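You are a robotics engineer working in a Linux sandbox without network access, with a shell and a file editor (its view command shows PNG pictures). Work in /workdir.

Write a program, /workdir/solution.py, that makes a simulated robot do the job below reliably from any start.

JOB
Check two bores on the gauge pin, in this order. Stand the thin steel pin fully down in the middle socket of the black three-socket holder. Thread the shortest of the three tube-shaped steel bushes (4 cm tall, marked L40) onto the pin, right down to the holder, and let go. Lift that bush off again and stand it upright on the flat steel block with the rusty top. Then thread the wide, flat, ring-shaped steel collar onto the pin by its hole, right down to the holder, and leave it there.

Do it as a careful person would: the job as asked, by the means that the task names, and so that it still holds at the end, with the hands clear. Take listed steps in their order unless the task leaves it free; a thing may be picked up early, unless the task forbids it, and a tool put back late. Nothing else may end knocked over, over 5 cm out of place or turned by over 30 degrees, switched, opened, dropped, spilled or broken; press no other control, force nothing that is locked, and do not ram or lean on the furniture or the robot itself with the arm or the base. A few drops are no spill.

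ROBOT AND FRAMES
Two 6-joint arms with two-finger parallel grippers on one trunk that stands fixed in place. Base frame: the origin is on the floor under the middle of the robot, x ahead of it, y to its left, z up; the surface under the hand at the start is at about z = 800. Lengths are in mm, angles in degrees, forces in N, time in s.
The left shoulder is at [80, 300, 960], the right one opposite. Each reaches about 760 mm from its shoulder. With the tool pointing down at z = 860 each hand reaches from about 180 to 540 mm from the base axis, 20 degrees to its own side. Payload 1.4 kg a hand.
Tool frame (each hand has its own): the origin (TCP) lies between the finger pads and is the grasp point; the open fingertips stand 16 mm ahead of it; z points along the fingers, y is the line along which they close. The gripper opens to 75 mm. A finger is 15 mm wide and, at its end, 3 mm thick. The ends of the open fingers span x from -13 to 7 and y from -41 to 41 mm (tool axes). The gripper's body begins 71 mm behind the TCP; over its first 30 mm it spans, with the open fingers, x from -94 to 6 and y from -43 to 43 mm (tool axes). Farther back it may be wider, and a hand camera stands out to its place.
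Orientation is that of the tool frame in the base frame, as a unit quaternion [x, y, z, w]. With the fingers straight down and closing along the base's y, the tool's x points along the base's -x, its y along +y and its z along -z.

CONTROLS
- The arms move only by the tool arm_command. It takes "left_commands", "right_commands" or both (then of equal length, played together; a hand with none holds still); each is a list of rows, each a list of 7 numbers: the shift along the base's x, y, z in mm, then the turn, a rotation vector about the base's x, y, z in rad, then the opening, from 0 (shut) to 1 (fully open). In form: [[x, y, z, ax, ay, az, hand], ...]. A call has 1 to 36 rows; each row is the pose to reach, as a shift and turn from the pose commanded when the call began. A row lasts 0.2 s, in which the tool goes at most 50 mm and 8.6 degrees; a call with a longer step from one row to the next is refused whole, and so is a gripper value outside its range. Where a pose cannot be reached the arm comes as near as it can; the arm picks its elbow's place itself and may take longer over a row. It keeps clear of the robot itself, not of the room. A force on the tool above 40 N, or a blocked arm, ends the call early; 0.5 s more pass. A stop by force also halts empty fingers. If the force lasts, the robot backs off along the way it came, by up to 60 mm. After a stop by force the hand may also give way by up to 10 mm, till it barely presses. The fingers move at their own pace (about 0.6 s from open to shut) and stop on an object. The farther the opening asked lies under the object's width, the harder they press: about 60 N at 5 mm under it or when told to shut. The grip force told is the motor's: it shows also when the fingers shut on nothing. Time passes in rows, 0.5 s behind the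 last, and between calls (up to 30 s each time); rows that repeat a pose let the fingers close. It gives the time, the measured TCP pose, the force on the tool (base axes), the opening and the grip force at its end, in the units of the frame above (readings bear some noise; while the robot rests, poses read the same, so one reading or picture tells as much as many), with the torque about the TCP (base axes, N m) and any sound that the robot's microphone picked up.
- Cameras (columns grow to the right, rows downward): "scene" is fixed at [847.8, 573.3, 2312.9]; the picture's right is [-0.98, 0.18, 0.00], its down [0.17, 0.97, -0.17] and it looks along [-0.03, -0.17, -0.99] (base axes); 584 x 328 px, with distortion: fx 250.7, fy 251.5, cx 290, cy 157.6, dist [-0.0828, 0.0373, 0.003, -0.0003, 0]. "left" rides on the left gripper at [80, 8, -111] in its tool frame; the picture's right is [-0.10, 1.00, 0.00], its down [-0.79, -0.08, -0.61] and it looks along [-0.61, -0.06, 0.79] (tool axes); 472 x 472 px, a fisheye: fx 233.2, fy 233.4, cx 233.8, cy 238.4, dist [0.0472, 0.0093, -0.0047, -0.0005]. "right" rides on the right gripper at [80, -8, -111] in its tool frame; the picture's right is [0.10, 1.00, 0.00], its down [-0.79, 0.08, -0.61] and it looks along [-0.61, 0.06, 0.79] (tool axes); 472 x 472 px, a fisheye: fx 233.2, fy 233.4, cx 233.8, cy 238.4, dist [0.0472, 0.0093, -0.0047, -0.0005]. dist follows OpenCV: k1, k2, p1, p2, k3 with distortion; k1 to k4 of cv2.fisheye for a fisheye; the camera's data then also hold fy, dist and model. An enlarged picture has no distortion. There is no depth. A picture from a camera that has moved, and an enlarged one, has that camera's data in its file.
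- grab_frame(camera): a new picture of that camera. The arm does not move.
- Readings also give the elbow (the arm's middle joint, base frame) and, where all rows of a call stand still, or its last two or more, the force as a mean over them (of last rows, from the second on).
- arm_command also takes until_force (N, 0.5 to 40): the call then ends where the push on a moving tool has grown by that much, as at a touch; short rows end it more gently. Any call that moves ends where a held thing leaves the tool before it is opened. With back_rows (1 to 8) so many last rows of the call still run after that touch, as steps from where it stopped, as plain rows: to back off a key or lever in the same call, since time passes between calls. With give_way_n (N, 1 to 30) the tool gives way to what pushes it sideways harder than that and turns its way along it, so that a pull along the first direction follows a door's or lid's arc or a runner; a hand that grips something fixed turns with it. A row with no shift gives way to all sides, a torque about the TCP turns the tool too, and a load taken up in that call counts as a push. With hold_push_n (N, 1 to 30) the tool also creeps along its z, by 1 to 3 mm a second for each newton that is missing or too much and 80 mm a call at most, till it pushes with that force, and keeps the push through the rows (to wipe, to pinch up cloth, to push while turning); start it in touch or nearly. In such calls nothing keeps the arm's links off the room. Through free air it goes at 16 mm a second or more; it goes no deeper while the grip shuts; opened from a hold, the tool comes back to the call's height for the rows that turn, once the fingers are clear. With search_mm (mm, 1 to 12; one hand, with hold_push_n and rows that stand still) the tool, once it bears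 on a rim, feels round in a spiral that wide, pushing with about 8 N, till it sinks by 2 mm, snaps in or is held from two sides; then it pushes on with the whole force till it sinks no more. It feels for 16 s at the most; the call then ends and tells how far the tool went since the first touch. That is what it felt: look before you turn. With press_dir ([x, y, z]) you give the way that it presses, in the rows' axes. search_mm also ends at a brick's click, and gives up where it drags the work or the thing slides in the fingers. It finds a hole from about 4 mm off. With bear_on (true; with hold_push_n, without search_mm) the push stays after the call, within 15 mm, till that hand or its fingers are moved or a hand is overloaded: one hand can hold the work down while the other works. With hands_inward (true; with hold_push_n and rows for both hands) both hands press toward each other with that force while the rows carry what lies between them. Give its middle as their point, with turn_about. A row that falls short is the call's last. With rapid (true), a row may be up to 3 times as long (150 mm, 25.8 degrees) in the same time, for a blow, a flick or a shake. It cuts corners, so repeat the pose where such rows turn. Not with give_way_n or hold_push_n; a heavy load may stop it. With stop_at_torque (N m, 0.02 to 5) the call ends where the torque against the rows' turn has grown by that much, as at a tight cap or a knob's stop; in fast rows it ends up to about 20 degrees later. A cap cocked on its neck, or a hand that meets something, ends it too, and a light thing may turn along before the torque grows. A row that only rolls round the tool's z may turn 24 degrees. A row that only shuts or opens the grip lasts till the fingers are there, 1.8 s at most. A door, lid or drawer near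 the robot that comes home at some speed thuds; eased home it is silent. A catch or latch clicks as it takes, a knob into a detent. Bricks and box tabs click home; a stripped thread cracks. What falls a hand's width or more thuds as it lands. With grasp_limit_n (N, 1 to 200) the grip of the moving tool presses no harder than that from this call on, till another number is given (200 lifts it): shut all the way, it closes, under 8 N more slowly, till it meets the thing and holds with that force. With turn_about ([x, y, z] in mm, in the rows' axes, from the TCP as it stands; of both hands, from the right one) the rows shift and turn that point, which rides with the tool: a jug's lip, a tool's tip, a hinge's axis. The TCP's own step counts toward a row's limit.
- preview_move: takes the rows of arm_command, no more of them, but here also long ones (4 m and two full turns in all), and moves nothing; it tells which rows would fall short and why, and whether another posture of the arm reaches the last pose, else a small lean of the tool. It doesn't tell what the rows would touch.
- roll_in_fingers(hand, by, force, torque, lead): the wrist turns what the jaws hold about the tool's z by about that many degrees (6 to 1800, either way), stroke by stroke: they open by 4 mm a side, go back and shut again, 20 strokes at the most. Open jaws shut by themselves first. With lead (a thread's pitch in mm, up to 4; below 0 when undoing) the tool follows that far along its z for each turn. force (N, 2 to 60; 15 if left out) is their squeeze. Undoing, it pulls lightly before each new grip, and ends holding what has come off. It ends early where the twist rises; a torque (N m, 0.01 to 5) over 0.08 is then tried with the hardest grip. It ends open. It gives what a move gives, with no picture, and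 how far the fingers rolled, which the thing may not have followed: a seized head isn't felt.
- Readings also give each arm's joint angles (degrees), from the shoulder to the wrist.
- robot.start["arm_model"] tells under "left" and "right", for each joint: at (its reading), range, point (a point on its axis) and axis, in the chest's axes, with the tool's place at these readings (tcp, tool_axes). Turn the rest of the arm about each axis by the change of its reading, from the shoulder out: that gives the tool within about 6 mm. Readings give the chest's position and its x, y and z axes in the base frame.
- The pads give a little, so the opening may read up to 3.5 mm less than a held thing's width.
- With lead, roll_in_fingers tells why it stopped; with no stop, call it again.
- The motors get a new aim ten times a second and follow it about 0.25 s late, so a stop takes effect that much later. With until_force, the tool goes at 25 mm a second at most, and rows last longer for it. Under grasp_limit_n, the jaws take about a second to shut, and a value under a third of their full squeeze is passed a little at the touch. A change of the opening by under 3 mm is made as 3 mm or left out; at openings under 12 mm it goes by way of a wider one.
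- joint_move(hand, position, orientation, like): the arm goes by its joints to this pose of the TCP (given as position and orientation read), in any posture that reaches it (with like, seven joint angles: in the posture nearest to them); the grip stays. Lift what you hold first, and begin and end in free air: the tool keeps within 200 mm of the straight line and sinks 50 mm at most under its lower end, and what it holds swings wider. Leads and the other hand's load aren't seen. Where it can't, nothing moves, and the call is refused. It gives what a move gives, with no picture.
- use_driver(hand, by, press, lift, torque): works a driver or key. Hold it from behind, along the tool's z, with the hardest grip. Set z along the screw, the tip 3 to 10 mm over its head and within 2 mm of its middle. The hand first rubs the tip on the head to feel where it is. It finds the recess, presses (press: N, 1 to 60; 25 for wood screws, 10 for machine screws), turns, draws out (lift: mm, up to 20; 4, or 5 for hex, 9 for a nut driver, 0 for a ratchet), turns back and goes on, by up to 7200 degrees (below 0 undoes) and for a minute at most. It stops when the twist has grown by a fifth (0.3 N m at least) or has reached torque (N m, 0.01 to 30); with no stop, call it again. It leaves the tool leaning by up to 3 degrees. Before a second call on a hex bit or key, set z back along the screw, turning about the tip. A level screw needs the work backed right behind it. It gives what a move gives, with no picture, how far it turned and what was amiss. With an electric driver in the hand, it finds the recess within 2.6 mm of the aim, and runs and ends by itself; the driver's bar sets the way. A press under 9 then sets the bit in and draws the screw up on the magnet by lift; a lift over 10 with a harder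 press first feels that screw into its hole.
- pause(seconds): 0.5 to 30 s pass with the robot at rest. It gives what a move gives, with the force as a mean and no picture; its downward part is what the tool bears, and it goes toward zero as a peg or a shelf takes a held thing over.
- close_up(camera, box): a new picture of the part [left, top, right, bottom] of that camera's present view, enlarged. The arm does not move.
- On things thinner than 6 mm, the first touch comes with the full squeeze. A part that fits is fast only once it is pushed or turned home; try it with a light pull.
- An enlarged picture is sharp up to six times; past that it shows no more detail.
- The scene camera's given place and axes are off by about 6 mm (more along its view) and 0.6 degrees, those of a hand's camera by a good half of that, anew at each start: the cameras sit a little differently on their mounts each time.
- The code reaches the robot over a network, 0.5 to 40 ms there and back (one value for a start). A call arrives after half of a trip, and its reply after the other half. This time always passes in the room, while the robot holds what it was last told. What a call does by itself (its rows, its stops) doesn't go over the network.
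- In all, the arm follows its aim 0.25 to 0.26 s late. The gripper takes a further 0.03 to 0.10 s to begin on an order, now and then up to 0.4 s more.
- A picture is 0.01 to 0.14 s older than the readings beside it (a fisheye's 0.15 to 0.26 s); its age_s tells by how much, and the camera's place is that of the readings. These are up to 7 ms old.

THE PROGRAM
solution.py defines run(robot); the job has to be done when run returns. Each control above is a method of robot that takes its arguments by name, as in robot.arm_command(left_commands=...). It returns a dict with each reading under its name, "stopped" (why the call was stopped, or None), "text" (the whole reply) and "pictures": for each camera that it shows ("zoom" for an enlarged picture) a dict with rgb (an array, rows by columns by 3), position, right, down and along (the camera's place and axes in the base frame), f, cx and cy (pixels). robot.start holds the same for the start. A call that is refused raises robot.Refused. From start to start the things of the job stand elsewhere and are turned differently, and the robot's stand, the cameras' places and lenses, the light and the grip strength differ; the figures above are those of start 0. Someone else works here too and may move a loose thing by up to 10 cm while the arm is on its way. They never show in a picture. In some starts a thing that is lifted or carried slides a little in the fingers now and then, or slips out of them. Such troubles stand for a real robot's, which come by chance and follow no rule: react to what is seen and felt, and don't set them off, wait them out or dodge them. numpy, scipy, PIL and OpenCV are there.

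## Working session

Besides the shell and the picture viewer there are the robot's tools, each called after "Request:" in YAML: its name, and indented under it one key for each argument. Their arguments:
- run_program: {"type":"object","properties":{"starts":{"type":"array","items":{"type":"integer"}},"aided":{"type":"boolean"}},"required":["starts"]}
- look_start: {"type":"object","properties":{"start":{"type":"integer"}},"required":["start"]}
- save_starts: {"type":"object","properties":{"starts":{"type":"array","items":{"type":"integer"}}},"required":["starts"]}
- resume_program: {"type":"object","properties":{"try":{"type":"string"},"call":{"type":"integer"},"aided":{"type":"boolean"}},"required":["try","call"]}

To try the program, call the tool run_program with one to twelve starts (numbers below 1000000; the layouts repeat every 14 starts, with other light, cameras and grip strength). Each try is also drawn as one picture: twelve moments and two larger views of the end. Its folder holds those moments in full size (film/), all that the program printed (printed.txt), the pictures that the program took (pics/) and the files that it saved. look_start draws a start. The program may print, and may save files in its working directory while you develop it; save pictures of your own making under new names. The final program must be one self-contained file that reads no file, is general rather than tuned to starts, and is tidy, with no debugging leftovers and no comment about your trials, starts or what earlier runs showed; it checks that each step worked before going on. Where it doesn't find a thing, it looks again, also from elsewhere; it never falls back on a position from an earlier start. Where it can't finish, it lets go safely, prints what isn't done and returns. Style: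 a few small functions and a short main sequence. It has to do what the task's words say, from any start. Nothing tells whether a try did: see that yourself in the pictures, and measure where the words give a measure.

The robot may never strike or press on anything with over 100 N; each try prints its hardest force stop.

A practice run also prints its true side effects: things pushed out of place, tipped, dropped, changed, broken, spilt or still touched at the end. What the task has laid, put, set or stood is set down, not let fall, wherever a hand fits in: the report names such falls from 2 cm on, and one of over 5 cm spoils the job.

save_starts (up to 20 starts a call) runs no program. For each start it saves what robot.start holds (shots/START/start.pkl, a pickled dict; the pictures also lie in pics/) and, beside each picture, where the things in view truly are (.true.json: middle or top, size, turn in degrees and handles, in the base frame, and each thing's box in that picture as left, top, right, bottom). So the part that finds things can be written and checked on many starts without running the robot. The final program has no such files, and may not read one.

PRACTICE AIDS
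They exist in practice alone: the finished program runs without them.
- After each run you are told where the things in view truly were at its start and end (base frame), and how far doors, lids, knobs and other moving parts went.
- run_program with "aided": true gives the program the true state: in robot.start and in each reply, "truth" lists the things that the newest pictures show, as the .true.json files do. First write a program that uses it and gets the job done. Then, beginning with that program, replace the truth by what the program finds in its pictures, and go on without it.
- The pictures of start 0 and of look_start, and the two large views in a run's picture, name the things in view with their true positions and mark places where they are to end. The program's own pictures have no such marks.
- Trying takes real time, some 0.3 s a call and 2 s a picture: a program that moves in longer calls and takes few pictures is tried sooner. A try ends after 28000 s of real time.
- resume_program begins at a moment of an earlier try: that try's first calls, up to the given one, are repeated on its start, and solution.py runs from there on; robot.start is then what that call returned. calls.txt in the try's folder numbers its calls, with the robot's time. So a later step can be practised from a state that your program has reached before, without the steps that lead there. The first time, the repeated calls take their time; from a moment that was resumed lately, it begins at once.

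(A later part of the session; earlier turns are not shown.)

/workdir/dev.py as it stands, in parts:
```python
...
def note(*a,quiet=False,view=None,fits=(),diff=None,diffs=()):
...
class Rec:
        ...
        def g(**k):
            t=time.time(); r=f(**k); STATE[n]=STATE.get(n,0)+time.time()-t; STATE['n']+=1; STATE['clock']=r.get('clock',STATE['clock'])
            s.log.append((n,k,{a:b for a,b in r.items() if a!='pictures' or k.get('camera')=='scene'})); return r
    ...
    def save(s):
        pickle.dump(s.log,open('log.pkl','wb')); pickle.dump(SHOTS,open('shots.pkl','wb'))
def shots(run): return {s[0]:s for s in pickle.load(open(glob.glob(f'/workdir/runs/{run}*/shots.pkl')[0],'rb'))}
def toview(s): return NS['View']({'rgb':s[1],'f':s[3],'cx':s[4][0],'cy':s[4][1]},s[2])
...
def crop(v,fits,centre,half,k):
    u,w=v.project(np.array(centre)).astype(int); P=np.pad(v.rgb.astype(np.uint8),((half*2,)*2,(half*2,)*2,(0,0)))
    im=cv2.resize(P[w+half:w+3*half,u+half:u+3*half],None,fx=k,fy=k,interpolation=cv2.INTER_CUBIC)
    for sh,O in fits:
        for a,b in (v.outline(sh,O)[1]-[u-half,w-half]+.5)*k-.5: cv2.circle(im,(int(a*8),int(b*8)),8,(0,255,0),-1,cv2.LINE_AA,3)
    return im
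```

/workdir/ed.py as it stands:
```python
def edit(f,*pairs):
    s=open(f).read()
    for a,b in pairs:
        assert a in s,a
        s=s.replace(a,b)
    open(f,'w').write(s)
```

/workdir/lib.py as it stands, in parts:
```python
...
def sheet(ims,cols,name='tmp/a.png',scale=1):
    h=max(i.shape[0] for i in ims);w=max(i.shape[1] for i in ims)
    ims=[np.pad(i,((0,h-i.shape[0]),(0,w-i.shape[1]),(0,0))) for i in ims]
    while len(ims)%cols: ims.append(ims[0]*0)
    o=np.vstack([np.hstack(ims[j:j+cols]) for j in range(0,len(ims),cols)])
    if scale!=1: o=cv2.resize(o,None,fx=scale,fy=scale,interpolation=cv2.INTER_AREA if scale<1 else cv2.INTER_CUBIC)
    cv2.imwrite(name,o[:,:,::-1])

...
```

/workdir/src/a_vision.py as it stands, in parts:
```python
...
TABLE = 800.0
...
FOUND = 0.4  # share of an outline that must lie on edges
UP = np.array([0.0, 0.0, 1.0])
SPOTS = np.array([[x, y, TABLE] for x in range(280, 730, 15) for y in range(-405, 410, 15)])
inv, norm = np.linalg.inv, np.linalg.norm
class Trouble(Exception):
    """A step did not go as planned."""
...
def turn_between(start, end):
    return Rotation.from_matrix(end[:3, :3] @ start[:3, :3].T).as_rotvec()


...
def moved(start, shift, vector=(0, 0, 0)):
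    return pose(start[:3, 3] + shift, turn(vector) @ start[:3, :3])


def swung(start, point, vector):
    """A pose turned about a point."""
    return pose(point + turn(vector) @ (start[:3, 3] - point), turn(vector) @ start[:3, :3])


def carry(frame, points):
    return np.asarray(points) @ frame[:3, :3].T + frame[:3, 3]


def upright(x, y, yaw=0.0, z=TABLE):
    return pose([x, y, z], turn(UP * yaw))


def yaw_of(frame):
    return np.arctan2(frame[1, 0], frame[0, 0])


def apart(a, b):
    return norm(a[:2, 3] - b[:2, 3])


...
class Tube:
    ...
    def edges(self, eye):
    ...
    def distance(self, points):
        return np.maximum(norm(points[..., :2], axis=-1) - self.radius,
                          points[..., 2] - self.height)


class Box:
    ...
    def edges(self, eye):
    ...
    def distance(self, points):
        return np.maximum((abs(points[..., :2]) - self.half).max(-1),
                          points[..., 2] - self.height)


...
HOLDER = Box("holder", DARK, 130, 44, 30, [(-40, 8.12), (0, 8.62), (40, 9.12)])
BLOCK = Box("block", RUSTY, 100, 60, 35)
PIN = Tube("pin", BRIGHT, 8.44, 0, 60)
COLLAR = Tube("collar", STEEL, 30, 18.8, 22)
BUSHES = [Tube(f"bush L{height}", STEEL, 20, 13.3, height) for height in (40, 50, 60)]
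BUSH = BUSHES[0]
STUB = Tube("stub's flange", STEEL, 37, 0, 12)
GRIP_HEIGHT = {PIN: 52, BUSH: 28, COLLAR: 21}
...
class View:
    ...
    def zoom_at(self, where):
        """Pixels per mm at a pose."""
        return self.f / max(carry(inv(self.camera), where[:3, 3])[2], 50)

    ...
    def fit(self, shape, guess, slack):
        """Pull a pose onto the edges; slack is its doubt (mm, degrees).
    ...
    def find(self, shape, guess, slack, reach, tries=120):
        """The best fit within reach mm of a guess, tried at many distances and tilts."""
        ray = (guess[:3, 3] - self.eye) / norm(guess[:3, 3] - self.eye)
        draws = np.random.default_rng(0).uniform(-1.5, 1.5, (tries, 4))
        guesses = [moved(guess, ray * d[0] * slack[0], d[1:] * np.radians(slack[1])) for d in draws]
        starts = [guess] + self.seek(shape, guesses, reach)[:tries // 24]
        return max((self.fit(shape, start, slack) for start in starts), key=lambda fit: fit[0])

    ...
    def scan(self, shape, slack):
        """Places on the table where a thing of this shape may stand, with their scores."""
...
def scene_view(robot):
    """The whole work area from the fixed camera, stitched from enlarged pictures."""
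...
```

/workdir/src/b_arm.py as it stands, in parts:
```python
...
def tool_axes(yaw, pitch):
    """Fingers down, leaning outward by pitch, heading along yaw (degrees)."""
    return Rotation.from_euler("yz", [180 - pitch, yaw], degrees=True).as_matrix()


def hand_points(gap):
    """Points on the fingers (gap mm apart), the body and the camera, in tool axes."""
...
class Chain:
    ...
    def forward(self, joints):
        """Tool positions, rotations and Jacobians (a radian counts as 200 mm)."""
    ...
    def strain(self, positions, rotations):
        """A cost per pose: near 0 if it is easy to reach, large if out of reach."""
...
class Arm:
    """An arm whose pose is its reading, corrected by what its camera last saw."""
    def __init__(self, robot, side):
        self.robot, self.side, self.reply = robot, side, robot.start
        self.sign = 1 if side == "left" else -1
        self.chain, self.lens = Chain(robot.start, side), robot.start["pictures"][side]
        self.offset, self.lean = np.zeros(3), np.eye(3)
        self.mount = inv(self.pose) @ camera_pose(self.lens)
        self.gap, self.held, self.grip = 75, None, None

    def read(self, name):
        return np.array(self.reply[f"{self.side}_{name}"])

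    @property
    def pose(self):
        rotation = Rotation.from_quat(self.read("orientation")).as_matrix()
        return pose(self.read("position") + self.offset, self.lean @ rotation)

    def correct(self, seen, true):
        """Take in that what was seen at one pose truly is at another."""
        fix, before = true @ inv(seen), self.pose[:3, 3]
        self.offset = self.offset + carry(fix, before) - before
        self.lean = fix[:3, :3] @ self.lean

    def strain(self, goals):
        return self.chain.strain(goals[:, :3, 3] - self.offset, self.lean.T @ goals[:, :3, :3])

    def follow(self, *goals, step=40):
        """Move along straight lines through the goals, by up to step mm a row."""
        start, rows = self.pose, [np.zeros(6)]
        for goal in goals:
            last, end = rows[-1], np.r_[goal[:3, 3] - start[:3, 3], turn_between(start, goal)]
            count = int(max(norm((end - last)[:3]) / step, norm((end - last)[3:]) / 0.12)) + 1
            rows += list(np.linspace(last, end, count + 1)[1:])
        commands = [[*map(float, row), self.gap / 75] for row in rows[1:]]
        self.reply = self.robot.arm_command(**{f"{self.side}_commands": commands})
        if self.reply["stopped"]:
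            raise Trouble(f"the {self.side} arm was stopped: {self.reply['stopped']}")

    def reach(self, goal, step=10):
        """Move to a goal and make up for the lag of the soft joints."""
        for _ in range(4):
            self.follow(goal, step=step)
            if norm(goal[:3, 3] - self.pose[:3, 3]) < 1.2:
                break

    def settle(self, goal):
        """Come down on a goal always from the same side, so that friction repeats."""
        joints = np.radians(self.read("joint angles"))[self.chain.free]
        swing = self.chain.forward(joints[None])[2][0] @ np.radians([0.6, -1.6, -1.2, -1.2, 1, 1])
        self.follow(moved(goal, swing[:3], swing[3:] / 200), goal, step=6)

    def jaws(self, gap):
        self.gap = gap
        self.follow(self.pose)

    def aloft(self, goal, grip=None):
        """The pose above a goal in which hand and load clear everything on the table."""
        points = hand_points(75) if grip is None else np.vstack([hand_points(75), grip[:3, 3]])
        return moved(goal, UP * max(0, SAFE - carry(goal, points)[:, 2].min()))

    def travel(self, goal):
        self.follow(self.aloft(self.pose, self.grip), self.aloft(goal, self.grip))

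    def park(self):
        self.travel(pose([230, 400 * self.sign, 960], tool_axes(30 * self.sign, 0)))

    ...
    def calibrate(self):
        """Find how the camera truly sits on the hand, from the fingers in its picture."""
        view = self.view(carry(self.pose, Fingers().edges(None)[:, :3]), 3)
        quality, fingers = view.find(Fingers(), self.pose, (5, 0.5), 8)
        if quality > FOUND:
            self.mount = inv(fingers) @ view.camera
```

```bash
cd /workdir; cp -r src tmp/src_v1; python - <<'E'
from ed import edit
edit('src/b_arm.py',
("""        self.gap, self.held, self.grip = 75, None, None
""","""        self.gap, self.held, self.grip = 75, None, None
        self.lead = np.zeros(3)  # how far the command lies beyond the tool
"""),
("""    def correct(self, seen, true):""","""    @property
    def load(self):
        \"\"\"The pose of the thing in the fingers.\"\"\"
        return self.pose @ self.grip

    def holds(self):
        return bool(self.held) and abs(self.read("gripper_width") + 1 - 2 * self.held.radius) < 3

    def correct(self, seen, true):"""),
("""        if self.reply["stopped"]:
""","""        self.lead = self.lead + rows[-1][:3] - (self.pose - start)[:3, 3]
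        if self.reply["stopped"]:
"""),
("""    def settle(self, goal):
        \"\"\"Come down on a goal always from the same side, so that friction repeats.\"\"\"
        joints = np.radians(self.read("joint angles"))[self.chain.free]
        swing = self.chain.forward(joints[None])[2][0] @ np.radians([0.6, -1.6, -1.2, -1.2, 1, 1])
        self.follow(moved(goal, swing[:3], swing[3:] / 200), goal, step=6)

""",""),
("""    def aloft(self, goal, grip=None):
        \"\"\"The pose above a goal in which hand and load clear everything on the table.\"\"\"
        points = hand_points(75) if grip is None else np.vstack([hand_points(75), grip[:3, 3]])
""","""    def aloft(self, goal):
        \"\"\"The pose above a goal in which hand and load clear everything on the table.\"\"\"
        points = np.vstack([hand_points(75), self.grip[:3, 3] if self.held else UP])
"""),
("self.follow(self.aloft(self.pose, self.grip), self.aloft(goal, self.grip))","self.follow(self.aloft(self.pose), self.aloft(goal))"),
)
E
cat > src/c_bench.py <<'E'


# --------------------------------------------------------------- the bench

class Bench:
    """Where the things are, and the two arms."""

    def __init__(self, robot):
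        self.robot = robot
        self.arms = [Arm(robot, "left"), Arm(robot, "right")]
        self.places, self.others, self.misses, self.seats = {}, [], [], {}

    def where(self, shape):
        if shape not in self.seats:
            return self.places[shape]
        base, height = self.seats[shape]
        return moved(self.places[base], UP * height)

    def obstacles(self, but):
        return self.others + [(shape, self.where(shape))
                              for shape in {*self.places, *self.seats} - {but}]

    def views(self):
        """The fixed camera's view, then the hands' views from place after place."""
        yield scene_view(self.robot), (10, 2)
        for arm in self.arms:
            for x, y in ((380, 240), (470, 220), (470, 50), (380, 30)):
                arm.travel(pose([x, y * arm.sign, 1000], tool_axes(-10 * arm.sign, 10)))
                yield arm.view([[x - 120, y * arm.sign, TABLE], [x + 160, y * arm.sign, TABLE]], 20), (15, 4)
            arm.park()

    def survey(self, *wanted):
        """Find the things on the table anew, looking on until the wanted ones are there."""
        for arm in self.arms:
            arm.park()
        busy = {*self.seats, *(arm.held for arm in self.arms)}
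        wanted = {*wanted, *(base for base, _ in self.seats.values())} - busy
        finds = [(0.4, shape, where) for shape, where in self.places.items()]
        for view, slack in self.views():
            for shape in {HOLDER, BLOCK, STUB, PIN, COLLAR} - busy | {BUSH}:
                for score, where in view.scan(shape, slack):
                    score -= 0.15 * sum(s is shape and apart(where, w) < 35 for s, w in self.misses)
                    if score > 0.5:
                        finds.append((score - norm(where[:2, 3]) / 4000, shape, where))
            self.sort_out(finds, busy)
            note("survey", {s.name: w[:2, 3].round().tolist() for s, w in self.places.items()}, [w[:2, 3].round().tolist() for s, w in self.others], view=view, fits=self.places.items())
            if wanted <= {*self.places}:
                return
        raise Trouble("not found: " + ", ".join(shape.name for shape in wanted - {*self.places}))

    def sort_out(self, finds, busy):
        """Give each shape its best find; further bushes count as obstacles."""
        self.places, self.others = {}, []
        for _, shape, where in sorted(finds, key=lambda find: -find[0]):
            where = upright(*where[:2, 3], yaw_of(where))
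            taken = any(other.distance(carry(inv(at), where[:3, 3])) < 12
                        for other, at in [*self.places.items(), *self.others])
            if not taken and shape not in {*self.places, *busy}:
                self.places[shape] = where
            elif not taken and shape is BUSH:
                self.others.append((BUSHES[-1], where))

    def best_pose(self, arm, shape, where, grip):
        """The cost and the hand's pose that best hold a thing at a place, turning it freely."""
        heading = np.arctan2(*(where[:2, 3] - arm.chain.points[0, :2])[::-1])
        asides = np.radians(np.arange(-70, 71, 10))
        spins = heading + asides - yaw_of(inv(grip)) + np.pi
        goals = np.array([moved(pose(where[:3, 3]), 0, UP * spin) @ inv(grip) for spin in spins])
        cost = arm.strain(goals) + 2 * asides ** 2
        points = np.array([carry(goal, hand_points(gap_for(shape))) for goal in goals])
        for other, at in self.obstacles(shape):
            cost += 10 * np.exp(-other.distance(carry(inv(at), points)).min(1) / 5)
        return cost.min(), goals[cost.argmin()]

    def plan(self, shape, target):
        """The arm and the grip that best serve both to pick a thing and to put it."""
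        options = []
        for arm in self.arms:
            for pitch in range(0, 51, 5):
                grip = inv(pose(UP * GRIP_HEIGHT[shape], tool_axes(0, pitch)))
                costs = (self.best_pose(arm, shape, self.where(shape), grip)[0],
                         self.best_pose(arm, shape, target, leaned(shape, grip))[0])
                options.append((sum(costs) + pitch / 20, arm, grip))
        cost, arm, grip = min(options, key=lambda option: option[0])
        note("plan", shape.name, arm.side, round(cost, 1), "pitch", np.degrees(np.arccos(-grip[2, 2])).round())
        return arm, grip

    def spot(self, arm, shape):
        """A first look at a thing after travelling there: is it there, and is it that thing?"""
        where = self.where(shape)
        view = arm.view(middle(shape, where), shape.radius + 55)
        quality, seen = view.find(shape, where, (10, 4), 55)
        if shape is HOLDER:
            about = upright(0, 0, np.pi, 0)
            other = view.fit(shape, seen @ about, (3, 2))
            if other[0] > quality:
                quality, seen = other
                where = self.places[shape] = where @ about
        rivals = [view.find(bush, seen, (8, 3), 25)[0] for bush in BUSHES[1:] if shape is BUSH]
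        note("spot", shape.name, quality, np.array(rivals), view=view, fits=[(shape, seen)], diff=(where, seen))
        if quality < max([FOUND, *rivals]):
            self.misses.append((shape, where))
            self.forget(shape)
            raise Trouble(f"the {shape.name} is not where it was")
        arm.correct(seen, stood(shape, where, seen))

    def forget(self, shape):
        self.places.pop(shape, None)
        self.seats.pop(shape, None)

    def look(self, arm, shape, load=True):
        """Correct the arm's pose by a thing close by, and its grip by the thing it holds."""
        things = [(shape, self.where(shape))] + [(arm.held, arm.load) for _ in [0] if arm.held and load]
        view = arm.view(np.vstack([carry(where, s.edges(300 * UP + 50)[:, :3]) for s, where in things]), 8)
        seen = [track(view, s, where) for s, where in things]
        note("look", np.array([view.fit(s, w, (.1, .1))[0] for (s, _), w in zip(things, seen)]), view=view, fits=[(s, w) for (s, _), w in zip(things, seen)], diffs=[(a[1], b) for a, b in zip(things, seen)])
        if arm.held and load:
            arm.grip = inv(arm.pose) @ seen[1]
        arm.correct(seen[0], stood(shape, things[0][1], seen[0]))


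def middle(shape, where):
    return carry(where, [UP * shape.height / 2])


def gap_for(shape):
    return min(75, 2 * shape.radius + 24)


def leaned(shape, grip):
    """The grip to plan with so that the pin comes to its socket leaning toward the robot."""
    return moved(grip, 0, [0, LEAN * (shape is PIN), 0])


def righted(frame):
    """A pose stood upright the shortest way."""
    return moved(frame, 0, Rotation.align_vectors([UP], [frame[:3, 2]])[0].as_rotvec())


def stood(shape, where, seen):
    """A thing's place, with a round thing turned as it was seen."""
    return pose(where[:3, 3], righted(seen)[:3, :3]) if isinstance(shape, Tube) else where


def track(view, shape, guess):
    quality, seen = view.find(shape, guess, (3, 2), 10, tries=24)
    if quality < FOUND:
        note("lost", shape.name, quality, view=view, fits=[(shape, seen)], diff=(guess, seen))
        raise Trouble(f"lost sight of the {shape.name}")
    return seen


def tilt(frame):
    return np.degrees(np.arccos(min(1, frame[2, 2])))
E
rm src/c_job.py
cat > src/d_steps.py <<'E'


# ---------------------------------------------------------------- handling

def pick(bench, arm, shape, grip):
    _, goal = bench.best_pose(arm, shape, bench.where(shape), grip)
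    arm.gap = gap_for(shape)
    arm.travel(goal)
    bench.spot(arm, shape)
    _, goal = bench.best_pose(arm, shape, bench.where(shape), grip)
    arm.reach(moved(goal, UP * (shape.height - GRIP_HEIGHT[shape] + 28)))
    bench.look(arm, shape)
    for _ in range(4):
        arm.reach(goal)
        bench.look(arm, shape)
        note("grasp error", arm.pose[:3, 3] - goal[:3, 3])
        if norm(arm.pose[:3, 3] - goal[:3, 3]) < 2.5:
            break
    else:
        raise Trouble(f"the fingers don't get round the {shape.name}")
    arm.held, arm.grip = shape, inv(arm.pose) @ bench.where(shape)
    arm.jaws(0)
    note("width", arm.read("gripper_width"))
    if not arm.holds():
        raise Trouble(f"missed the {shape.name}")
    bench.forget(shape)
    arm.follow(arm.aloft(arm.pose), step=10)


def check_grip(arm):
    """Find the held thing in the fingers, where it may have slid."""
    view = arm.view(middle(arm.held, arm.load), arm.held.radius + 35)
    quality, seen = view.find(arm.held, arm.load, (4, 6), 18)
    note("grip", quality, view=view, fits=[(arm.held, seen)], diff=(arm.load, seen))
    if quality < FOUND:
        raise Trouble(f"can't see the {arm.held.name} in the fingers")
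    arm.grip = inv(arm.pose) @ seen


def hand_pose(arm, grip, foot):
    """The hand's pose that puts a thing so gripped upright with its foot at a point."""
    return pose(foot, righted(arm.pose @ grip)[:3, :3]) @ inv(grip)


def hover(bench, arm, base, foot, within):
    """Bring the held thing's foot to a point over a base, to within so many mm."""
    for _ in range(8):
        arm.reach(hand_pose(arm, leaned(arm.held, arm.grip), foot))
        bench.look(arm, base)
        miss = foot - arm.load[:3, 3]
        note("hover", miss, tilt(arm.load))
        if norm(miss[:2]) < within and abs(miss[2]) < 3:
            return
    raise Trouble(f"can't line up the {arm.held.name}")


def dip(bench, arm, mouth):
    """Slide the leaning pin's low edge along the socket's mouth till it catches."""
    inward = np.cross(UP, arm.pose[:3, 1])
    hover(bench, arm, HOLDER, mouth - 3 * inward + 5 * UP, 1.8)
    for _ in range(14):
        miss = mouth - arm.load[:3, 3]
        short, height = miss @ inward, -miss[2]
        note("dip", np.array([short, miss @ arm.pose[:3, 1], height]), arm.read("force"), arm.lead)
        if short < 1.2 and height < -0.5:
            return
        if short < -0.8 and height < 1.5:
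            break
        ahead = min(2, 4 - short) if height < 1.5 else -min(short, 3) if short > 2 else -3
        shift = miss * [1, 1, 0] + ahead * inward - UP * (height + 1 if height > 1.2 else 0.7)
        arm.follow(moved(arm.pose, shift), step=2)
        bench.look(arm, HOLDER, load=False)
    raise Trouble("the pin doesn't catch in the socket")


def insert(bench, arm, seat):
    """Dip the pin into the socket, then right it about the mouth while it sinks."""
    mouth = bench.where(HOLDER)[:3, 3] + UP * HOLDER.height
    slack = arm.lead
    dip(bench, arm, mouth)
    for drop in (3, 4, 6, 6, 6, 5, 4, 3):
        left = arm.load[2, 3] - seat[2]
        if left < 1:
            break
        righting = turn_between(arm.load, righted(arm.load))
        shares = np.linspace(0, 1, int(norm(righting) / 0.025) + 2)[1:]
        arm.follow(*(moved(swung(arm.pose, mouth, righting * share), -UP * min(drop, left + 1) * share)
                     for share in shares), step=2)
        bench.look(arm, HOLDER, load=False)
        note("sink", arm.load[:3, 3] - mouth, np.degrees(arm.load[:2, 2]), arm.read("force"), arm.lead - slack)
    if arm.load[2, 3] > mouth[2] - 10:
        raise Trouble("the pin doesn't go down its socket")


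def lower(bench, arm, base, seat):
    """Lower a bush or the collar on its seat in short steps, steering by sight."""
    top = bench.where(PIN)[2, 3] + PIN.height if base is HOLDER else seat[2]
    hover(bench, arm, base, np.r_[seat[:2], top + 8], 2)
    slack = arm.lead
    for _ in range(16):
        miss = seat - arm.load[:3, 3]
        note("lower", miss, np.degrees(arm.load[:2, 2]), arm.read("force"), arm.lead - slack)
        if -miss[2] < 0.8:
            return
        if (slack - arm.lead)[2] > 16:
            break
        drop = min(1.5 - miss[2], 6 if arm.load[2, 3] > top - 2 else 12)
        arm.follow(hand_pose(arm, arm.grip, np.r_[seat[:2], arm.load[2, 3] - drop]), step=3)
        bench.look(arm, base)
    if -miss[2] > 3:
        raise Trouble(f"the {arm.held.name} doesn't go down")


def put(bench, arm, base, height):
    shape, seat = arm.held, moved(bench.where(base), UP * height)
    check_grip(arm)
    arm.travel(bench.best_pose(arm, shape, seat, leaned(shape, arm.grip))[1])
    bench.spot(arm, base)
    check_grip(arm)
    slack = arm.lead
    if shape is PIN:
        insert(bench, arm, seat[:3, 3])
    else:
        lower(bench, arm, base, seat[:3, 3])
    arm.follow(moved(arm.pose, (slack - arm.lead) * 0.7))
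    arm.held, bench.seats[shape] = None, (base, height)
    arm.jaws(gap_for(shape))
    arm.follow(arm.aloft(arm.pose), step=10)
    check_seat(bench, arm, shape)


def check_seat(bench, arm, shape):
    """See that a thing stands where it was put."""
    base, _ = bench.seats[shape]
    view = arm.view(middle(base, bench.where(base)), base.radius + 30)
    under = view.find(base, bench.where(base), (6, 3), 25)
    guess = under[1] @ inv(bench.where(base)) @ bench.where(shape)
    quality, seen = view.find(shape, guess, (3, 2), 15)
    note("seat", shape.name, under[0], quality, view=view, fits=[(base, under[1]), (shape, seen)], diff=(guess, seen))


# ------------------------------------------------------------------ the job

def transfer(bench, shape, base, height):
    """Take a thing and stand it on a base, with its foot so high over the base's."""
    bench.survey(shape, base)
    arm, grip = bench.plan(shape, moved(bench.where(base), UP * height))
    pick(bench, arm, shape, grip)
    put(bench, arm, base, height)


def run(robot):
    bench = Bench(robot)
    for arm in bench.arms:
        arm.park()
        arm.calibrate()
    transfer(bench, PIN, HOLDER, 6)
    transfer(bench, BUSH, HOLDER, HOLDER.height)
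    transfer(bench, BUSH, BLOCK, BLOCK.height)
    transfer(bench, COLLAR, HOLDER, HOLDER.height)
    for arm in bench.arms:
        arm.park()
E
python - <<'E'
from ed import edit
edit('/workdir/src/a_vision.py',("UP = np.array","LEAN = np.radians(10)  # the pin enters its tight socket leaning this much\nUP = np.array"))
E
cat > solution.py <<'E'
import sys; sys.path.insert(0,'/workdir')
import dev,time
NS=dev.load()
def run(robot):
    R=dev.Rec(robot); t=time.time()
    try: NS['run'](R)
    finally: R.save(); print(round(time.time()-t),dev.STATE['n'])
E
python - <<'E'
import dev,numpy as np
N=dev.load(); globals().update(N)
grip=inv(pose(UP*52,tool_axes(0,5)))
h=pose([400,0,830])@inv(leaned(PIN,grip)); print(h, h@grip, np.cross(UP,h[:3,1]))
E
```

```text
[[ -0.97   0.     0.26 390.97]
 [  0.     1.     0.     0.  ]
 [ -0.26   0.    -0.97 881.21]
 [  0.     0.     0.     1.  ]] [[  0.98   0.    -0.17 400.  ]
 [  0.     1.     0.     0.  ]
 [  0.17   0.     0.98 830.  ]
 [  0.     0.     0.     1.  ]] [-1.  0.  0.]
```

```bash
cd /workdir; python - <<'E'
from ed import edit
edit('src/d_steps.py',("else -min(short, 3) if short > 2 else -3","else -3"))
E
```

```text
(no output)
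```

Request:
run_program:
  starts: [42,43,45]

```text
start 42: the program crashed; ended at 30 s after 19 calls; force stops 0; side effects: none; picture: runs/016_start42/film.png
truly, at the start (base frame, mm): gauge pin middle [478.0, 142.0, 830.0], turned 94.0 degrees; middle pin socket top [430.0, 118.0, 806.0], turned -90.0 degrees; steel bush middle [485.0, 2.0, 820.0], turned -141.0 degrees; front middle pallet nest top [1473.0, 865.0, 820.0], turned -90.0 degrees; flat steel block middle [573.0, 157.0, 817.0], turned 96.0 degrees; steel collar middle [339.0, -143.0, 811.0], turned 75.0 degrees; pin holder middle [430.0, 118.0, 815.0], turned -90.0 degrees; flanged stub middle [615.0, 288.0, 822.0], turned -90.0 degrees; steel bush middle [615.0, -187.0, 830.0], turned -84.0 degrees; field meter middle [650.0, -317.0, 821.0], turned -90.0 degrees; steel bush middle [650.0, -107.0, 825.0], turned -92.0 degrees; wire brush middle [740.0, -202.0, 820.0], turned -88.0 degrees; tare key middle [703.0, 106.0, 850.0], slid to -0.0 (shut 0.0, open 2.0); demagnetiser switch middle [789.0, -344.0, 836.0], turned to -22.0 degrees (shut -22.0, open 22.0); height gauge middle [590.0, -670.0, 1047.0], turned -90.0 degrees; gauge probe middle [565.0, -670.0, 1055.0], slid to 0.0 (shut 0.0, open 105.0)
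truly, at the end (base frame, mm): gauge pin middle [478.0, 142.0, 830.0], turned 94.0 degrees; middle pin socket top [430.0, 118.0, 806.0], turned -90.0 degrees; steel bush middle [485.0, 2.0, 820.0], turned -141.0 degrees; front middle pallet nest top [1473.0, 865.0, 820.0], turned -90.0 degrees; flat steel block middle [573.0, 157.0, 817.0], turned 96.0 degrees; steel collar middle [339.0, -143.0, 811.0], turned 75.0 degrees; pin holder middle [430.0, 118.0, 815.0], turned -90.0 degrees; tare key middle [703.0, 106.0, 850.0], slid to -0.0 (shut 0.0, open 2.0); flanged stub middle [615.0, 288.0, 822.0], turned -90.0 degrees; grease tin middle [740.0, -7.0, 817.0], turned -90.0 degrees; steel bush middle [650.0, -107.0, 825.0], turned -92.0 degrees; parts scale middle [833.0, 178.0, 834.0], turned -90.0 degrees; steel bush middle [615.0, -187.0, 830.0], turned -84.0 degrees; wire brush middle [740.0, -202.0, 820.0], turned -88.0 degrees; gauge on button middle [531.0, -688.0, 1093.0], slid to -0.0 (shut 0.0, open 4.0); gauge probe middle [565.0, -670.0, 1055.0], slid to 0.0 (shut 0.0, open 105.0)
truly, parts that move: tare key slides from 0 (shut) to 2 (open) mm: -0 at the start, -0 to -0 on the way, -0 at the end; demagnetiser switch turns from -22 (shut) to 22 (open) degrees: -22 at the start, -22 to -22 on the way, -22 at the end; gauge probe slides from 0 (shut) to 105 (open) mm: 0 at the start, 0 to 0 on the way, 0 at the end; field meter on key slides from 0 (shut) to 2 (open) mm: -0 at the start, -0 to -0 on the way, -0 at the end; gauge on button slides from 0 (shut) to 4 (open) mm: -0 at the start, -0 to -0 on the way, -0 at the end
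68 19
Traceback (most recent call last):
  File "solution.py", line 6, in run
    try: NS['run'](R)
         ~~~~~~~~~^^^
  File "job", line 790, in run
  File "job", line 781, in transfer
  File "job", line 645, in pick
  File "job", line 594, in look
  File "job", line 628, in track
Trouble: lost sight of the pin

start 43: the program crashed; ended at 24 s after 14 calls; force stops 0; side effects: none; picture: runs/016_start43/film.png
truly, at the start (base frame, mm): gauge pin middle [526.0, 228.0, 830.0], turned 148.0 degrees; middle pin socket top [380.0, 128.0, 806.0], turned -90.0 degrees; steel bush middle [458.0, -21.0, 820.0], turned -90.0 degrees; front middle pallet nest top [1423.0, 865.0, 820.0], turned -90.0 degrees; flat steel block middle [545.0, 38.0, 817.0], turned 102.0 degrees; steel collar middle [430.0, -97.0, 811.0], turned -124.0 degrees; flanged stub middle [565.0, 298.0, 822.0], turned -90.0 degrees; pin holder middle [380.0, 128.0, 815.0], turned -90.0 degrees; field meter middle [600.0, -307.0, 821.0], turned -90.0 degrees; steel bush middle [565.0, -177.0, 830.0], turned -84.0 degrees; steel bush middle [600.0, -97.0, 825.0], turned -92.0 degrees; wire brush middle [690.0, -192.0, 820.0], turned -88.0 degrees; tare key middle [653.0, 116.0, 850.0], slid to -0.0 (shut 0.0, open 2.0); demagnetiser switch middle [739.0, -344.0, 836.0], turned to -22.0 degrees (shut -22.0, open 22.0); height gauge middle [540.0, -670.0, 1047.0], turned -90.0 degrees; parts scale middle [783.0, 188.0, 834.0], turned -90.0 degrees
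truly, at the end (base frame, mm): gauge pin middle [526.0, 228.0, 830.0], turned 148.0 degrees; middle pin socket top [380.0, 128.0, 806.0], turned -90.0 degrees; steel bush middle [458.0, -21.0, 820.0], turned -90.0 degrees; front middle pallet nest top [1423.0, 865.0, 820.0], turned -90.0 degrees; flat steel block middle [545.0, 38.0, 817.0], turned 102.0 degrees; steel collar middle [430.0, -97.0, 811.0], turned -124.0 degrees; flanged stub middle [565.0, 298.0, 822.0], turned -90.0 degrees; tare key middle [653.0, 116.0, 850.0], slid to -0.0 (shut 0.0, open 2.0); pin holder middle [380.0, 128.0, 815.0], turned -90.0 degrees; parts scale middle [783.0, 188.0, 834.0], turned -90.0 degrees; grease tin middle [690.0, 3.0, 817.0], turned -90.0 degrees; steel bush middle [600.0, -97.0, 825.0], turned -92.0 degrees; gauge zero button middle [481.0, -652.0, 1093.0], slid to -0.0 (shut 0.0, open 4.0); gauge probe middle [515.0, -670.0, 1055.0], slid to 0.0 (shut 0.0, open 105.0); gauge on button middle [481.0, -688.0, 1093.0], slid to -0.0 (shut 0.0, open 4.0); field meter middle [600.0, -307.0, 821.0], turned -90.0 degrees
truly, parts that move: tare key slides from 0 (shut) to 2 (open) mm: -0 at the start, -0 to -0 on the way, -0 at the end; demagnetiser switch turns from -22 (shut) to 22 (open) degrees: -22 at the start, -22 to -22 on the way, -22 at the end; field meter on key slides from 0 (shut) to 2 (open) mm: -0 at the start, -0 to -0 on the way, -0 at the end; gauge zero button slides from 0 (shut) to 4 (open) mm: -0 at the start, -0 to -0 on the way, -0 at the end; gauge probe slides from 0 (shut) to 105 (open) mm: 0 at the start, 0 to 0 on the way, 0 at the end; gauge on button slides from 0 (shut) to 4 (open) mm: -0 at the start, -0 to -0 on the way, -0 at the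 end
59 14
Traceback (most recent call last):
  File "solution.py", line 6, in run
    try: NS['run'](R)
         ~~~~~~~~~^^^
  File "job", line 790, in run
  File "job", line 781, in transfer
  File "job", line 642, in pick
  File "job", line 583, in spot
Trouble: the pin is not where it was

start 45: the program crashed; ended at 119 s after 106 calls; force stops 0; side effects: bush is still touched; picture: runs/016_start45/film.png
truly, at the start (base frame, mm): gauge pin middle [572.0, 290.0, 830.0], turned -88.0 degrees; middle pin socket top [480.0, 133.0, 806.0], turned -90.0 degrees; steel bush middle [645.0, -31.0, 820.0], turned -84.0 degrees; front middle pallet nest top [1523.0, 865.0, 820.0], turned -90.0 degrees; flat steel block middle [559.0, 157.0, 817.0], turned 73.0 degrees; steel collar middle [488.0, -17.0, 811.0], turned -76.0 degrees; field meter on key middle [649.0, -340.0, 841.0], slid to -0.0 (shut 0.0, open 2.0); steel bush middle [665.0, -172.0, 830.0], turned -84.0 degrees; field meter middle [700.0, -302.0, 821.0], turned -90.0 degrees; steel bush middle [700.0, -92.0, 825.0], turned -92.0 degrees; wire brush middle [790.0, -187.0, 820.0], turned -88.0 degrees; pin holder middle [480.0, 133.0, 815.0], turned -90.0 degrees; demagnetiser switch middle [839.0, -344.0, 836.0], turned to -22.0 degrees (shut -22.0, open 22.0)
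truly, at the end (base frame, mm): gauge pin middle [472.0, 137.0, 836.0], turned -108.0 degrees; middle pin socket top [472.0, 137.0, 806.0], turned -89.0 degrees; steel bush middle [471.0, 134.0, 884.0], turned -90.0 degrees; front middle pallet nest top [1523.0, 865.0, 820.0], turned -90.0 degrees; flat steel block middle [559.0, 157.0, 817.0], turned 73.0 degrees; steel collar middle [488.0, -17.0, 811.0], turned -76.0 degrees; pin holder middle [472.0, 137.0, 815.0], turned -89.0 degrees; flanged stub middle [665.0, 303.0, 822.0], turned -90.0 degrees; tare key middle [753.0, 121.0, 850.0], slid to -0.0 (shut 0.0, open 2.0); steel bush middle [700.0, -92.0, 825.0], turned -92.0 degrees; grease tin middle [790.0, 8.0, 817.0], turned -90.0 degrees; steel bush middle [665.0, -172.0, 830.0], turned -84.0 degrees; parts scale middle [883.0, 193.0, 834.0], turned -90.0 degrees
truly, parts that move: field meter on key slides from 0 (shut) to 2 (open) mm: -0 at the start, -0 to -0 on the way, -0 at the end; demagnetiser switch turns from -22 (shut) to 22 (open) degrees: -22 at the start, -22 to -22 on the way, -22 at the end; tare key slides from 0 (shut) to 2 (open) mm: -0 at the start, -0 to -0 on the way, -0 at the end
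276 106
Traceback (most recent call last):
  File "solution.py", line 6, in run
    try: NS['run'](R)
         ~~~~~~~~~^^^
  File "job", line 791, in run
  File "job", line 782, in transfer
  File "job", line 757, in put
  File "job", line 744, in lower
Trouble: the bush L40 doesn't go down
```

```bash
cd /workdir; cat runs/016_start42/notes.txt
```

```text
[12 7s] survey {'block': [574.0, 161.0], 'collar': [342.0, -141.0], 'pin': [481.0, 145.0], "stub's flange": [625.0, 297.0], 'holder': [431.0, 120.0], 'bush L40': [488.0, 5.0]} [[653.0, -104.0], [622.0, -186.0]]
[12 7s] plan pin left 1.90 pitch 0.00
[14 25s] spot pin 0.40 [] d[ 28.1 -25.4  11.5] r[-1.4  0.6 -2.9]
[19 30s] lost pin 0.14 d[ 0.2  0.2 -1.5] r[-0.5 -1.1 -0. ]
```

```bash
cd /workdir; cat runs/016_start43/notes.txt; cat runs/016_start45/notes.txt; python -c "
from lib import *
import glob
sheet([cv2.imread(f)[:,:,::-1] for f in ['runs/016_start42/v014.jpg','runs/016_start42/v019.jpg','runs/016_start43/v014.jpg']],3)"
```

```text
[12 7s] survey {'holder': [385.0, 145.0], 'bush L40': [460.0, -10.0], 'block': [550.0, 55.0], 'collar': [434.0, -85.0], "stub's flange": [566.0, 315.0], 'pin': [535.0, 255.0]} [[604.0, -89.0], [569.0, -176.0]]
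[12 7s] plan pin left 2.00 pitch 10.00
[14 24s] spot pin 0.20 [] d[-11.9 -29.3  -7.2] r[ 2.5  1.6 -0.2]
[9 7s] survey {'block': [559.0, 166.0], 'holder': [483.0, 144.0], 'collar': [490.0, -7.0], 'bush L40': [646.0, -25.0], "stub's flange": [666.0, 311.0], 'pin': [574.0, 300.0]} [[701.0, -88.0], [665.0, -176.0]]
[9 7s] plan pin left 2.30 pitch 20.00
[11 22s] spot pin 0.89 [] d[ -0.7 -13.9  -0.7] r[-1.7  0.2 -2.9]
[15 26s] look [0.96] d[-0.6  0.1  1.1] r[-0.3 -0.3  2.6]
[20 29s] look [0.9] d[0.1 1.4 0. ] r[-0.  -0.2  0. ]
[20 29s] grasp error [-2.25 -1.76 -1.39]
[23 31s] look [0.89] d[0.2 1.6 0.4] r[ 0.1  0.1 -0. ]
[23 31s] grasp error [-0.   -1.77 -1.07]
[24 32s] width 16.0
[26 35s] grip 0.74 d[-0.3 -1.7 -0.3] r[-0.1  0.2  1.6]
[28 37s] spot holder 0.94 [] d[-4.4 -8.6  0.5] r[-0.2  0.7 -0.1]
[29 37s] grip 0.75 d[-0. -0. -0.] r[ 0. -0.  0.]
[34 42s] look [0.82 0.75] d[ 2.3  4.9 -1.4] r[ 0.  -0.3  0.7] d[ 0.3 -0.2 -0.3] r[-0.   0.3 -0. ]
[34 42s] hover [3.23 4.72 0.74] 9.23
[39 46s] look [0.83 0.75] d[0.6 0.5 1.2] r[ 0.1 -0.2 -0. ] d[-0.1  0.  -0. ] r[0. 0. 0.]
[39 46s] hover [ 1.51 -0.36  2.16] 9.44
[39 46s] dip [1.46 0.18 2.84] [-2.5  0.1 -4. ] [ 5.48 -1.77 12.61]
[41 47s] look [0.82] d[-0.4 -0.3 -0.9] r[-0.   0.1  0.1]
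[41 47s] dip [3.35 0.1  3.66] [ 0.6 -0.3 -1.3] [ 5.8  -1.43  8.87]
[43 48s] look [0.82] d[ 0.   0.3 -0.1] r[ 0.1  0.1 -0.1]
[43 48s] dip [6.94 0.13 4.06] [ 2.5 -0.9  0.1] [ 2.72 -0.38  4.01]
[45 50s] look [0.81] d[ 0.3 -0.1 -0.2] r[-0.1 -0.1 -0.1]
[45 50s] dip [4.9  0.08 0.01] [ 4.4 -2.3  2. ] [1.   0.29 3.26]
[47 52s] look [0.82] d[-0.2 -0.1  0.1] r[0.1 0.1 0. ]
[47 52s] dip [4.93 0.09 0.02] [ 5.9 -2.1  0.2] [-2.2   1.91  2.56]
[49 53s] look [0.82] d[-1.6  1.  -0.4] r[ 0.1  0.  -0. ]
[49 53s] dip [ 2.99  0.21 -0.15] [ 6.  -2.7 -0.7] [-2.3   1.85  2.46]
[51 54s] look [0.82] d[-1.8  0.6  0.3] r[-0.1 -0.1  0.5]
[51 54s] dip [ 0.7   0.11 -2.7 ] [ 4.9 -3.2  0.6] [-2.06  1.97  4.06]
[53 57s] look [0.86] d[-5.8  2.2 -0.2] r[0.2 0.9 0.9]
[53 57s] sink [ 0.24 -0.28 -2.72] [-0.94 -0.01] [-6.5  1.8 -1.8] [ 1.36  4.64 -6.95]
[55 58s] look [0.87] d[0.3 0.2 0.1] r[-0.2 -0.1  0.2]
[55 58s] sink [ 0.35 -0.2  -6.02] [-0.07 -0.35] [-3.9  0.3 -0.9] [ 1.06  4.44 -7.74]
[57 60s] look [0.87] d[ 0.3 -0.1 -1.2] r[ 0.  -0.2 -0.1]
[57 60s] sink [ 0.31 -0.05 -8.9 ] [ 0.27 -0.24] [ 4.1 -1.5  0.3] [ 0.82  4.62 -9.64]
[59 62s] look [0.85] d[-0.1 -0.4  1.1] r[-0.1  0.1 -0.1]
[59 62s] sink [  0.42  -0.17 -15.57] [-0.04 -0.04] [0.4 0.4 1.5] [  0.72   5.1  -10.04]
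[61 63s] look [0.83] d[ 0.2  0.6 -0. ] r[ 0.1 -0.2  0.2]
[61 63s] sink [  0.41  -0.15 -19.73] [ 0.03 -0.02] [-0.9 -0.5  1.5] [  0.64   4.62 -11.84]
[63 65s] look [0.83] d[ 0.2 -0.2 -0.1] r[ 0. -0. -0.]
[63 65s] sink [  0.39  -0.21 -24.23] [0.05 0.01] [-0.6 -0.1  1.8] [  0.42   4.93 -12.24]
[67 68s] seat pin 0.92 0.60 d[-0.4  0.2 -0.6] r[ 0.3  0.4 -0.7]
[72 73s] survey {'block': [558.0, 165.0], 'holder': [475.0, 148.0], 'collar': [490.0, -7.0], 'bush L40': [646.0, -25.0], "stub's flange": [665.0, 311.0]} [[701.0, -89.0], [665.0, -175.0]]
[72 73s] plan bush L40 right 4.70 pitch 50.00
[74 90s] spot bush L40 0.77 [0.66 0.62] d[ 4.3 -4.9  3.1] r[-2.  -1.4  5.7]
[79 96s] look [0.83] d[-0.1 -0.7  0.9] r[ 0.1  0.1 -0. ]
[84 100s] look [0.81] d[-0.1 -1.6 -1.3] r[-0.   0.5 -0. ]
[84 100s] grasp error [0.77 2.58 2.91]
[87 102s] look [0.79] d[ 0.5 -1.1  0.3] r[-0.  -0.2  0. ]
[87 102s] grasp error [-0.9   0.45 -1.01]
[88 103s] width 38.4
[90 105s] grip 0.71 d[-0.6  0.5  1.3] r[ 0.  -1.6 -4.2]
[92 108s] spot holder 0.68 [] d[-4.3 -2.3  2.4] r[0.6 0.2 1.6]
[93 108s] grip 0.63 d[-2.9 -0.5  0.3] r[-0.5  1.   7.7]
[98 113s] look [0.74 0.67] d[ 2.5 -0.3  1.1] r[ 0.3 -0.7  0.5] d[ 2.3  0.2 -0.4] r[-0.4  0.9 -0.5]
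[98 113s] hover [-0.33 -0.54  2.61] 2.11
[98 113s] lower [ -0.33  -0.54 -41.39] [1.9  0.92] [ 0.1  0.7 -4.3] [0. 0. 0.]
[100 115s] look [0.75 0.66] d[-0.9  1.2  0.1] r[ 0.2 -0.2  0.2] d[ 0.3  0.1 -0. ] r[ 0.   0.1 -2.7]
[100 115s] lower [ -3.93  -1.73 -37.01] [ 0.01 -0.35] [ 7.8 11.1 -2. ] [-2.38 -2.46 -1.78]
[102 116s] look [0.74 0.69] d[-1.1  0.6 -0.5] r[-0.1  0.1  0.2] d[-0.1  0.  -0.1] r[0.  0.3 0. ]
[102 116s] lower [ -3.63  -0.35 -37.03] [-0.62 -0.73] [ 4.6  5.6 -2. ] [-4.71 -3.13 -7.37]
[104 118s] look [0.75 0.72] d[-0.5 -0.2 -0.5] r[-0.1  0.2 -0.1] d[ 0.1 -0.   0.1] r[ 0.1 -0.4 -2.7]
[104 118s] lower [ -3.04  -0.4  -37.18] [-1.37 -0.85] [ 1.1 -0.4 -3.1] [ -7.06  -3.14 -12.87]
[106 119s] look [0.77 0.72] d[ 0.3  0.1 -0. ] r[ 0.1 -0.  -0.1] d[-0.1 -0.  -0.2] r[-0.2  0.6 -0. ]
[106 119s] lower [  1.8    3.07 -34.66] [0.31 0.47] [-0.9 -1.6 -2. ] [ -5.49  -0.26 -16.46]
```

View /workdir/tmp/a.png

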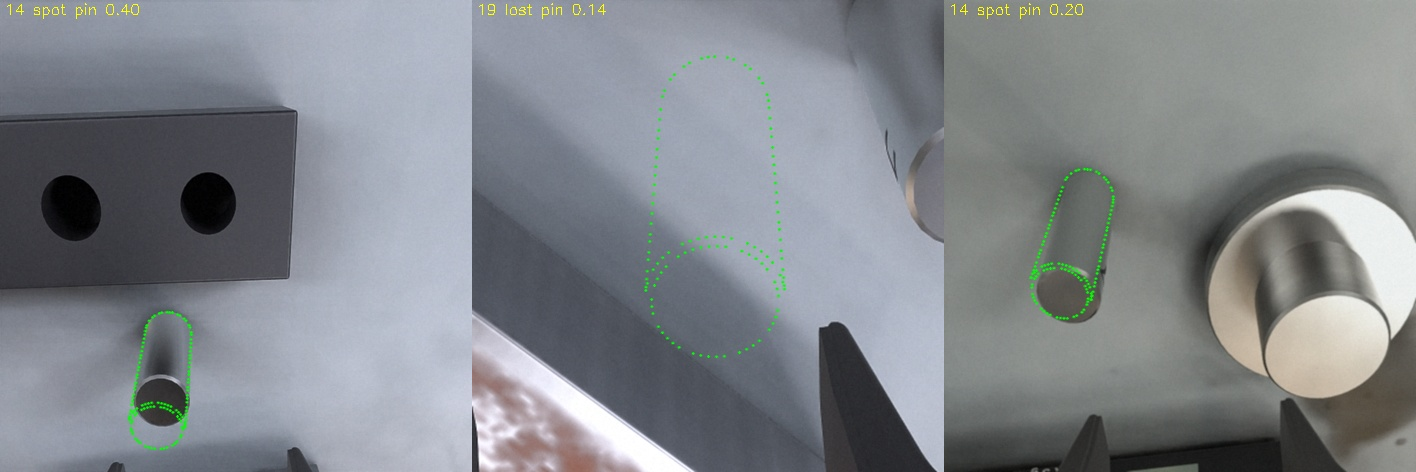

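```bash
cd /workdir; cat > tmp/t20.py <<'E'
import sys; sys.path.insert(0,'/workdir')
import dev,time
from lib import sheet
globals().update(dev.load())
ims=[]
for run in ('016_start42','016_start43'):
    s=dev.shots(run)[14]; v=dev.toview(s); g=s[6][0]
    print(run,'noise',v.noise,'zoom',v.zoom_at(g),'eye',v.eye,'guess',g[:3,3])
    res=[]
    for dx in range(-45,46,15):
        for dy in range(-45,46,15):
            res.append(v.find(PIN,moved(g,[dx,dy,0]),(8,3),12,48))
    res.sort(key=lambda r:-r[0])
    for q,w in res[:6]: print('%.2f'%q,w[:3,3]-g[:3,3],np.degrees(w[:2,2]))
    c=middle(PIN,res[0][1])[0]
    ims+=[dev.crop(v,[],c,110,2),dev.crop(v,[(PIN,res[0][1]),(PIN,g)],c,110,2)]
sheet(ims,4)
E
python tmp/t20.py
```

```text
016_start42 noise 1.3076179 zoom 2.881827286301778 eye [ 409.08  152.27 1018.71] guess [481.15 145.38 800.  ]
0.84 [ 30.39 -26.34   7.22] [-6.93  4.  ]
0.84 [ 30.52 -26.38   6.89] [-6.87  3.99]
0.84 [ 30.53 -26.39   6.9 ] [-6.89  3.99]
0.52 [ 26.39 -25.88   3.44] [-0.41  2.88]
0.49 [ 22.85 -23.75   5.82] [1.48 1.12]
0.42 [-20.33  -4.04 -19.35] [-1.82 -0.59]
016_start43 noise 1.3560967 zoom 2.985959066970537 eye [ 443.62  271.89 1009.35] guess [535.23 255.16 800.  ]
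0.63 [-13.   -27.85  -0.38] [ 0.58 -0.11]
0.63 [-13.02 -27.84  -0.34] [ 0.58 -0.1 ]
0.63 [-13.02 -27.85  -0.37] [ 0.6  -0.11]
0.59 [-10.87 -29.2   -1.07] [-1.05  0.99]
0.57 [-14.34 -27.12   0.35] [ 1.51 -0.61]
0.56 [-14.2  -27.17  -0.06] [ 1.56 -0.68]
```

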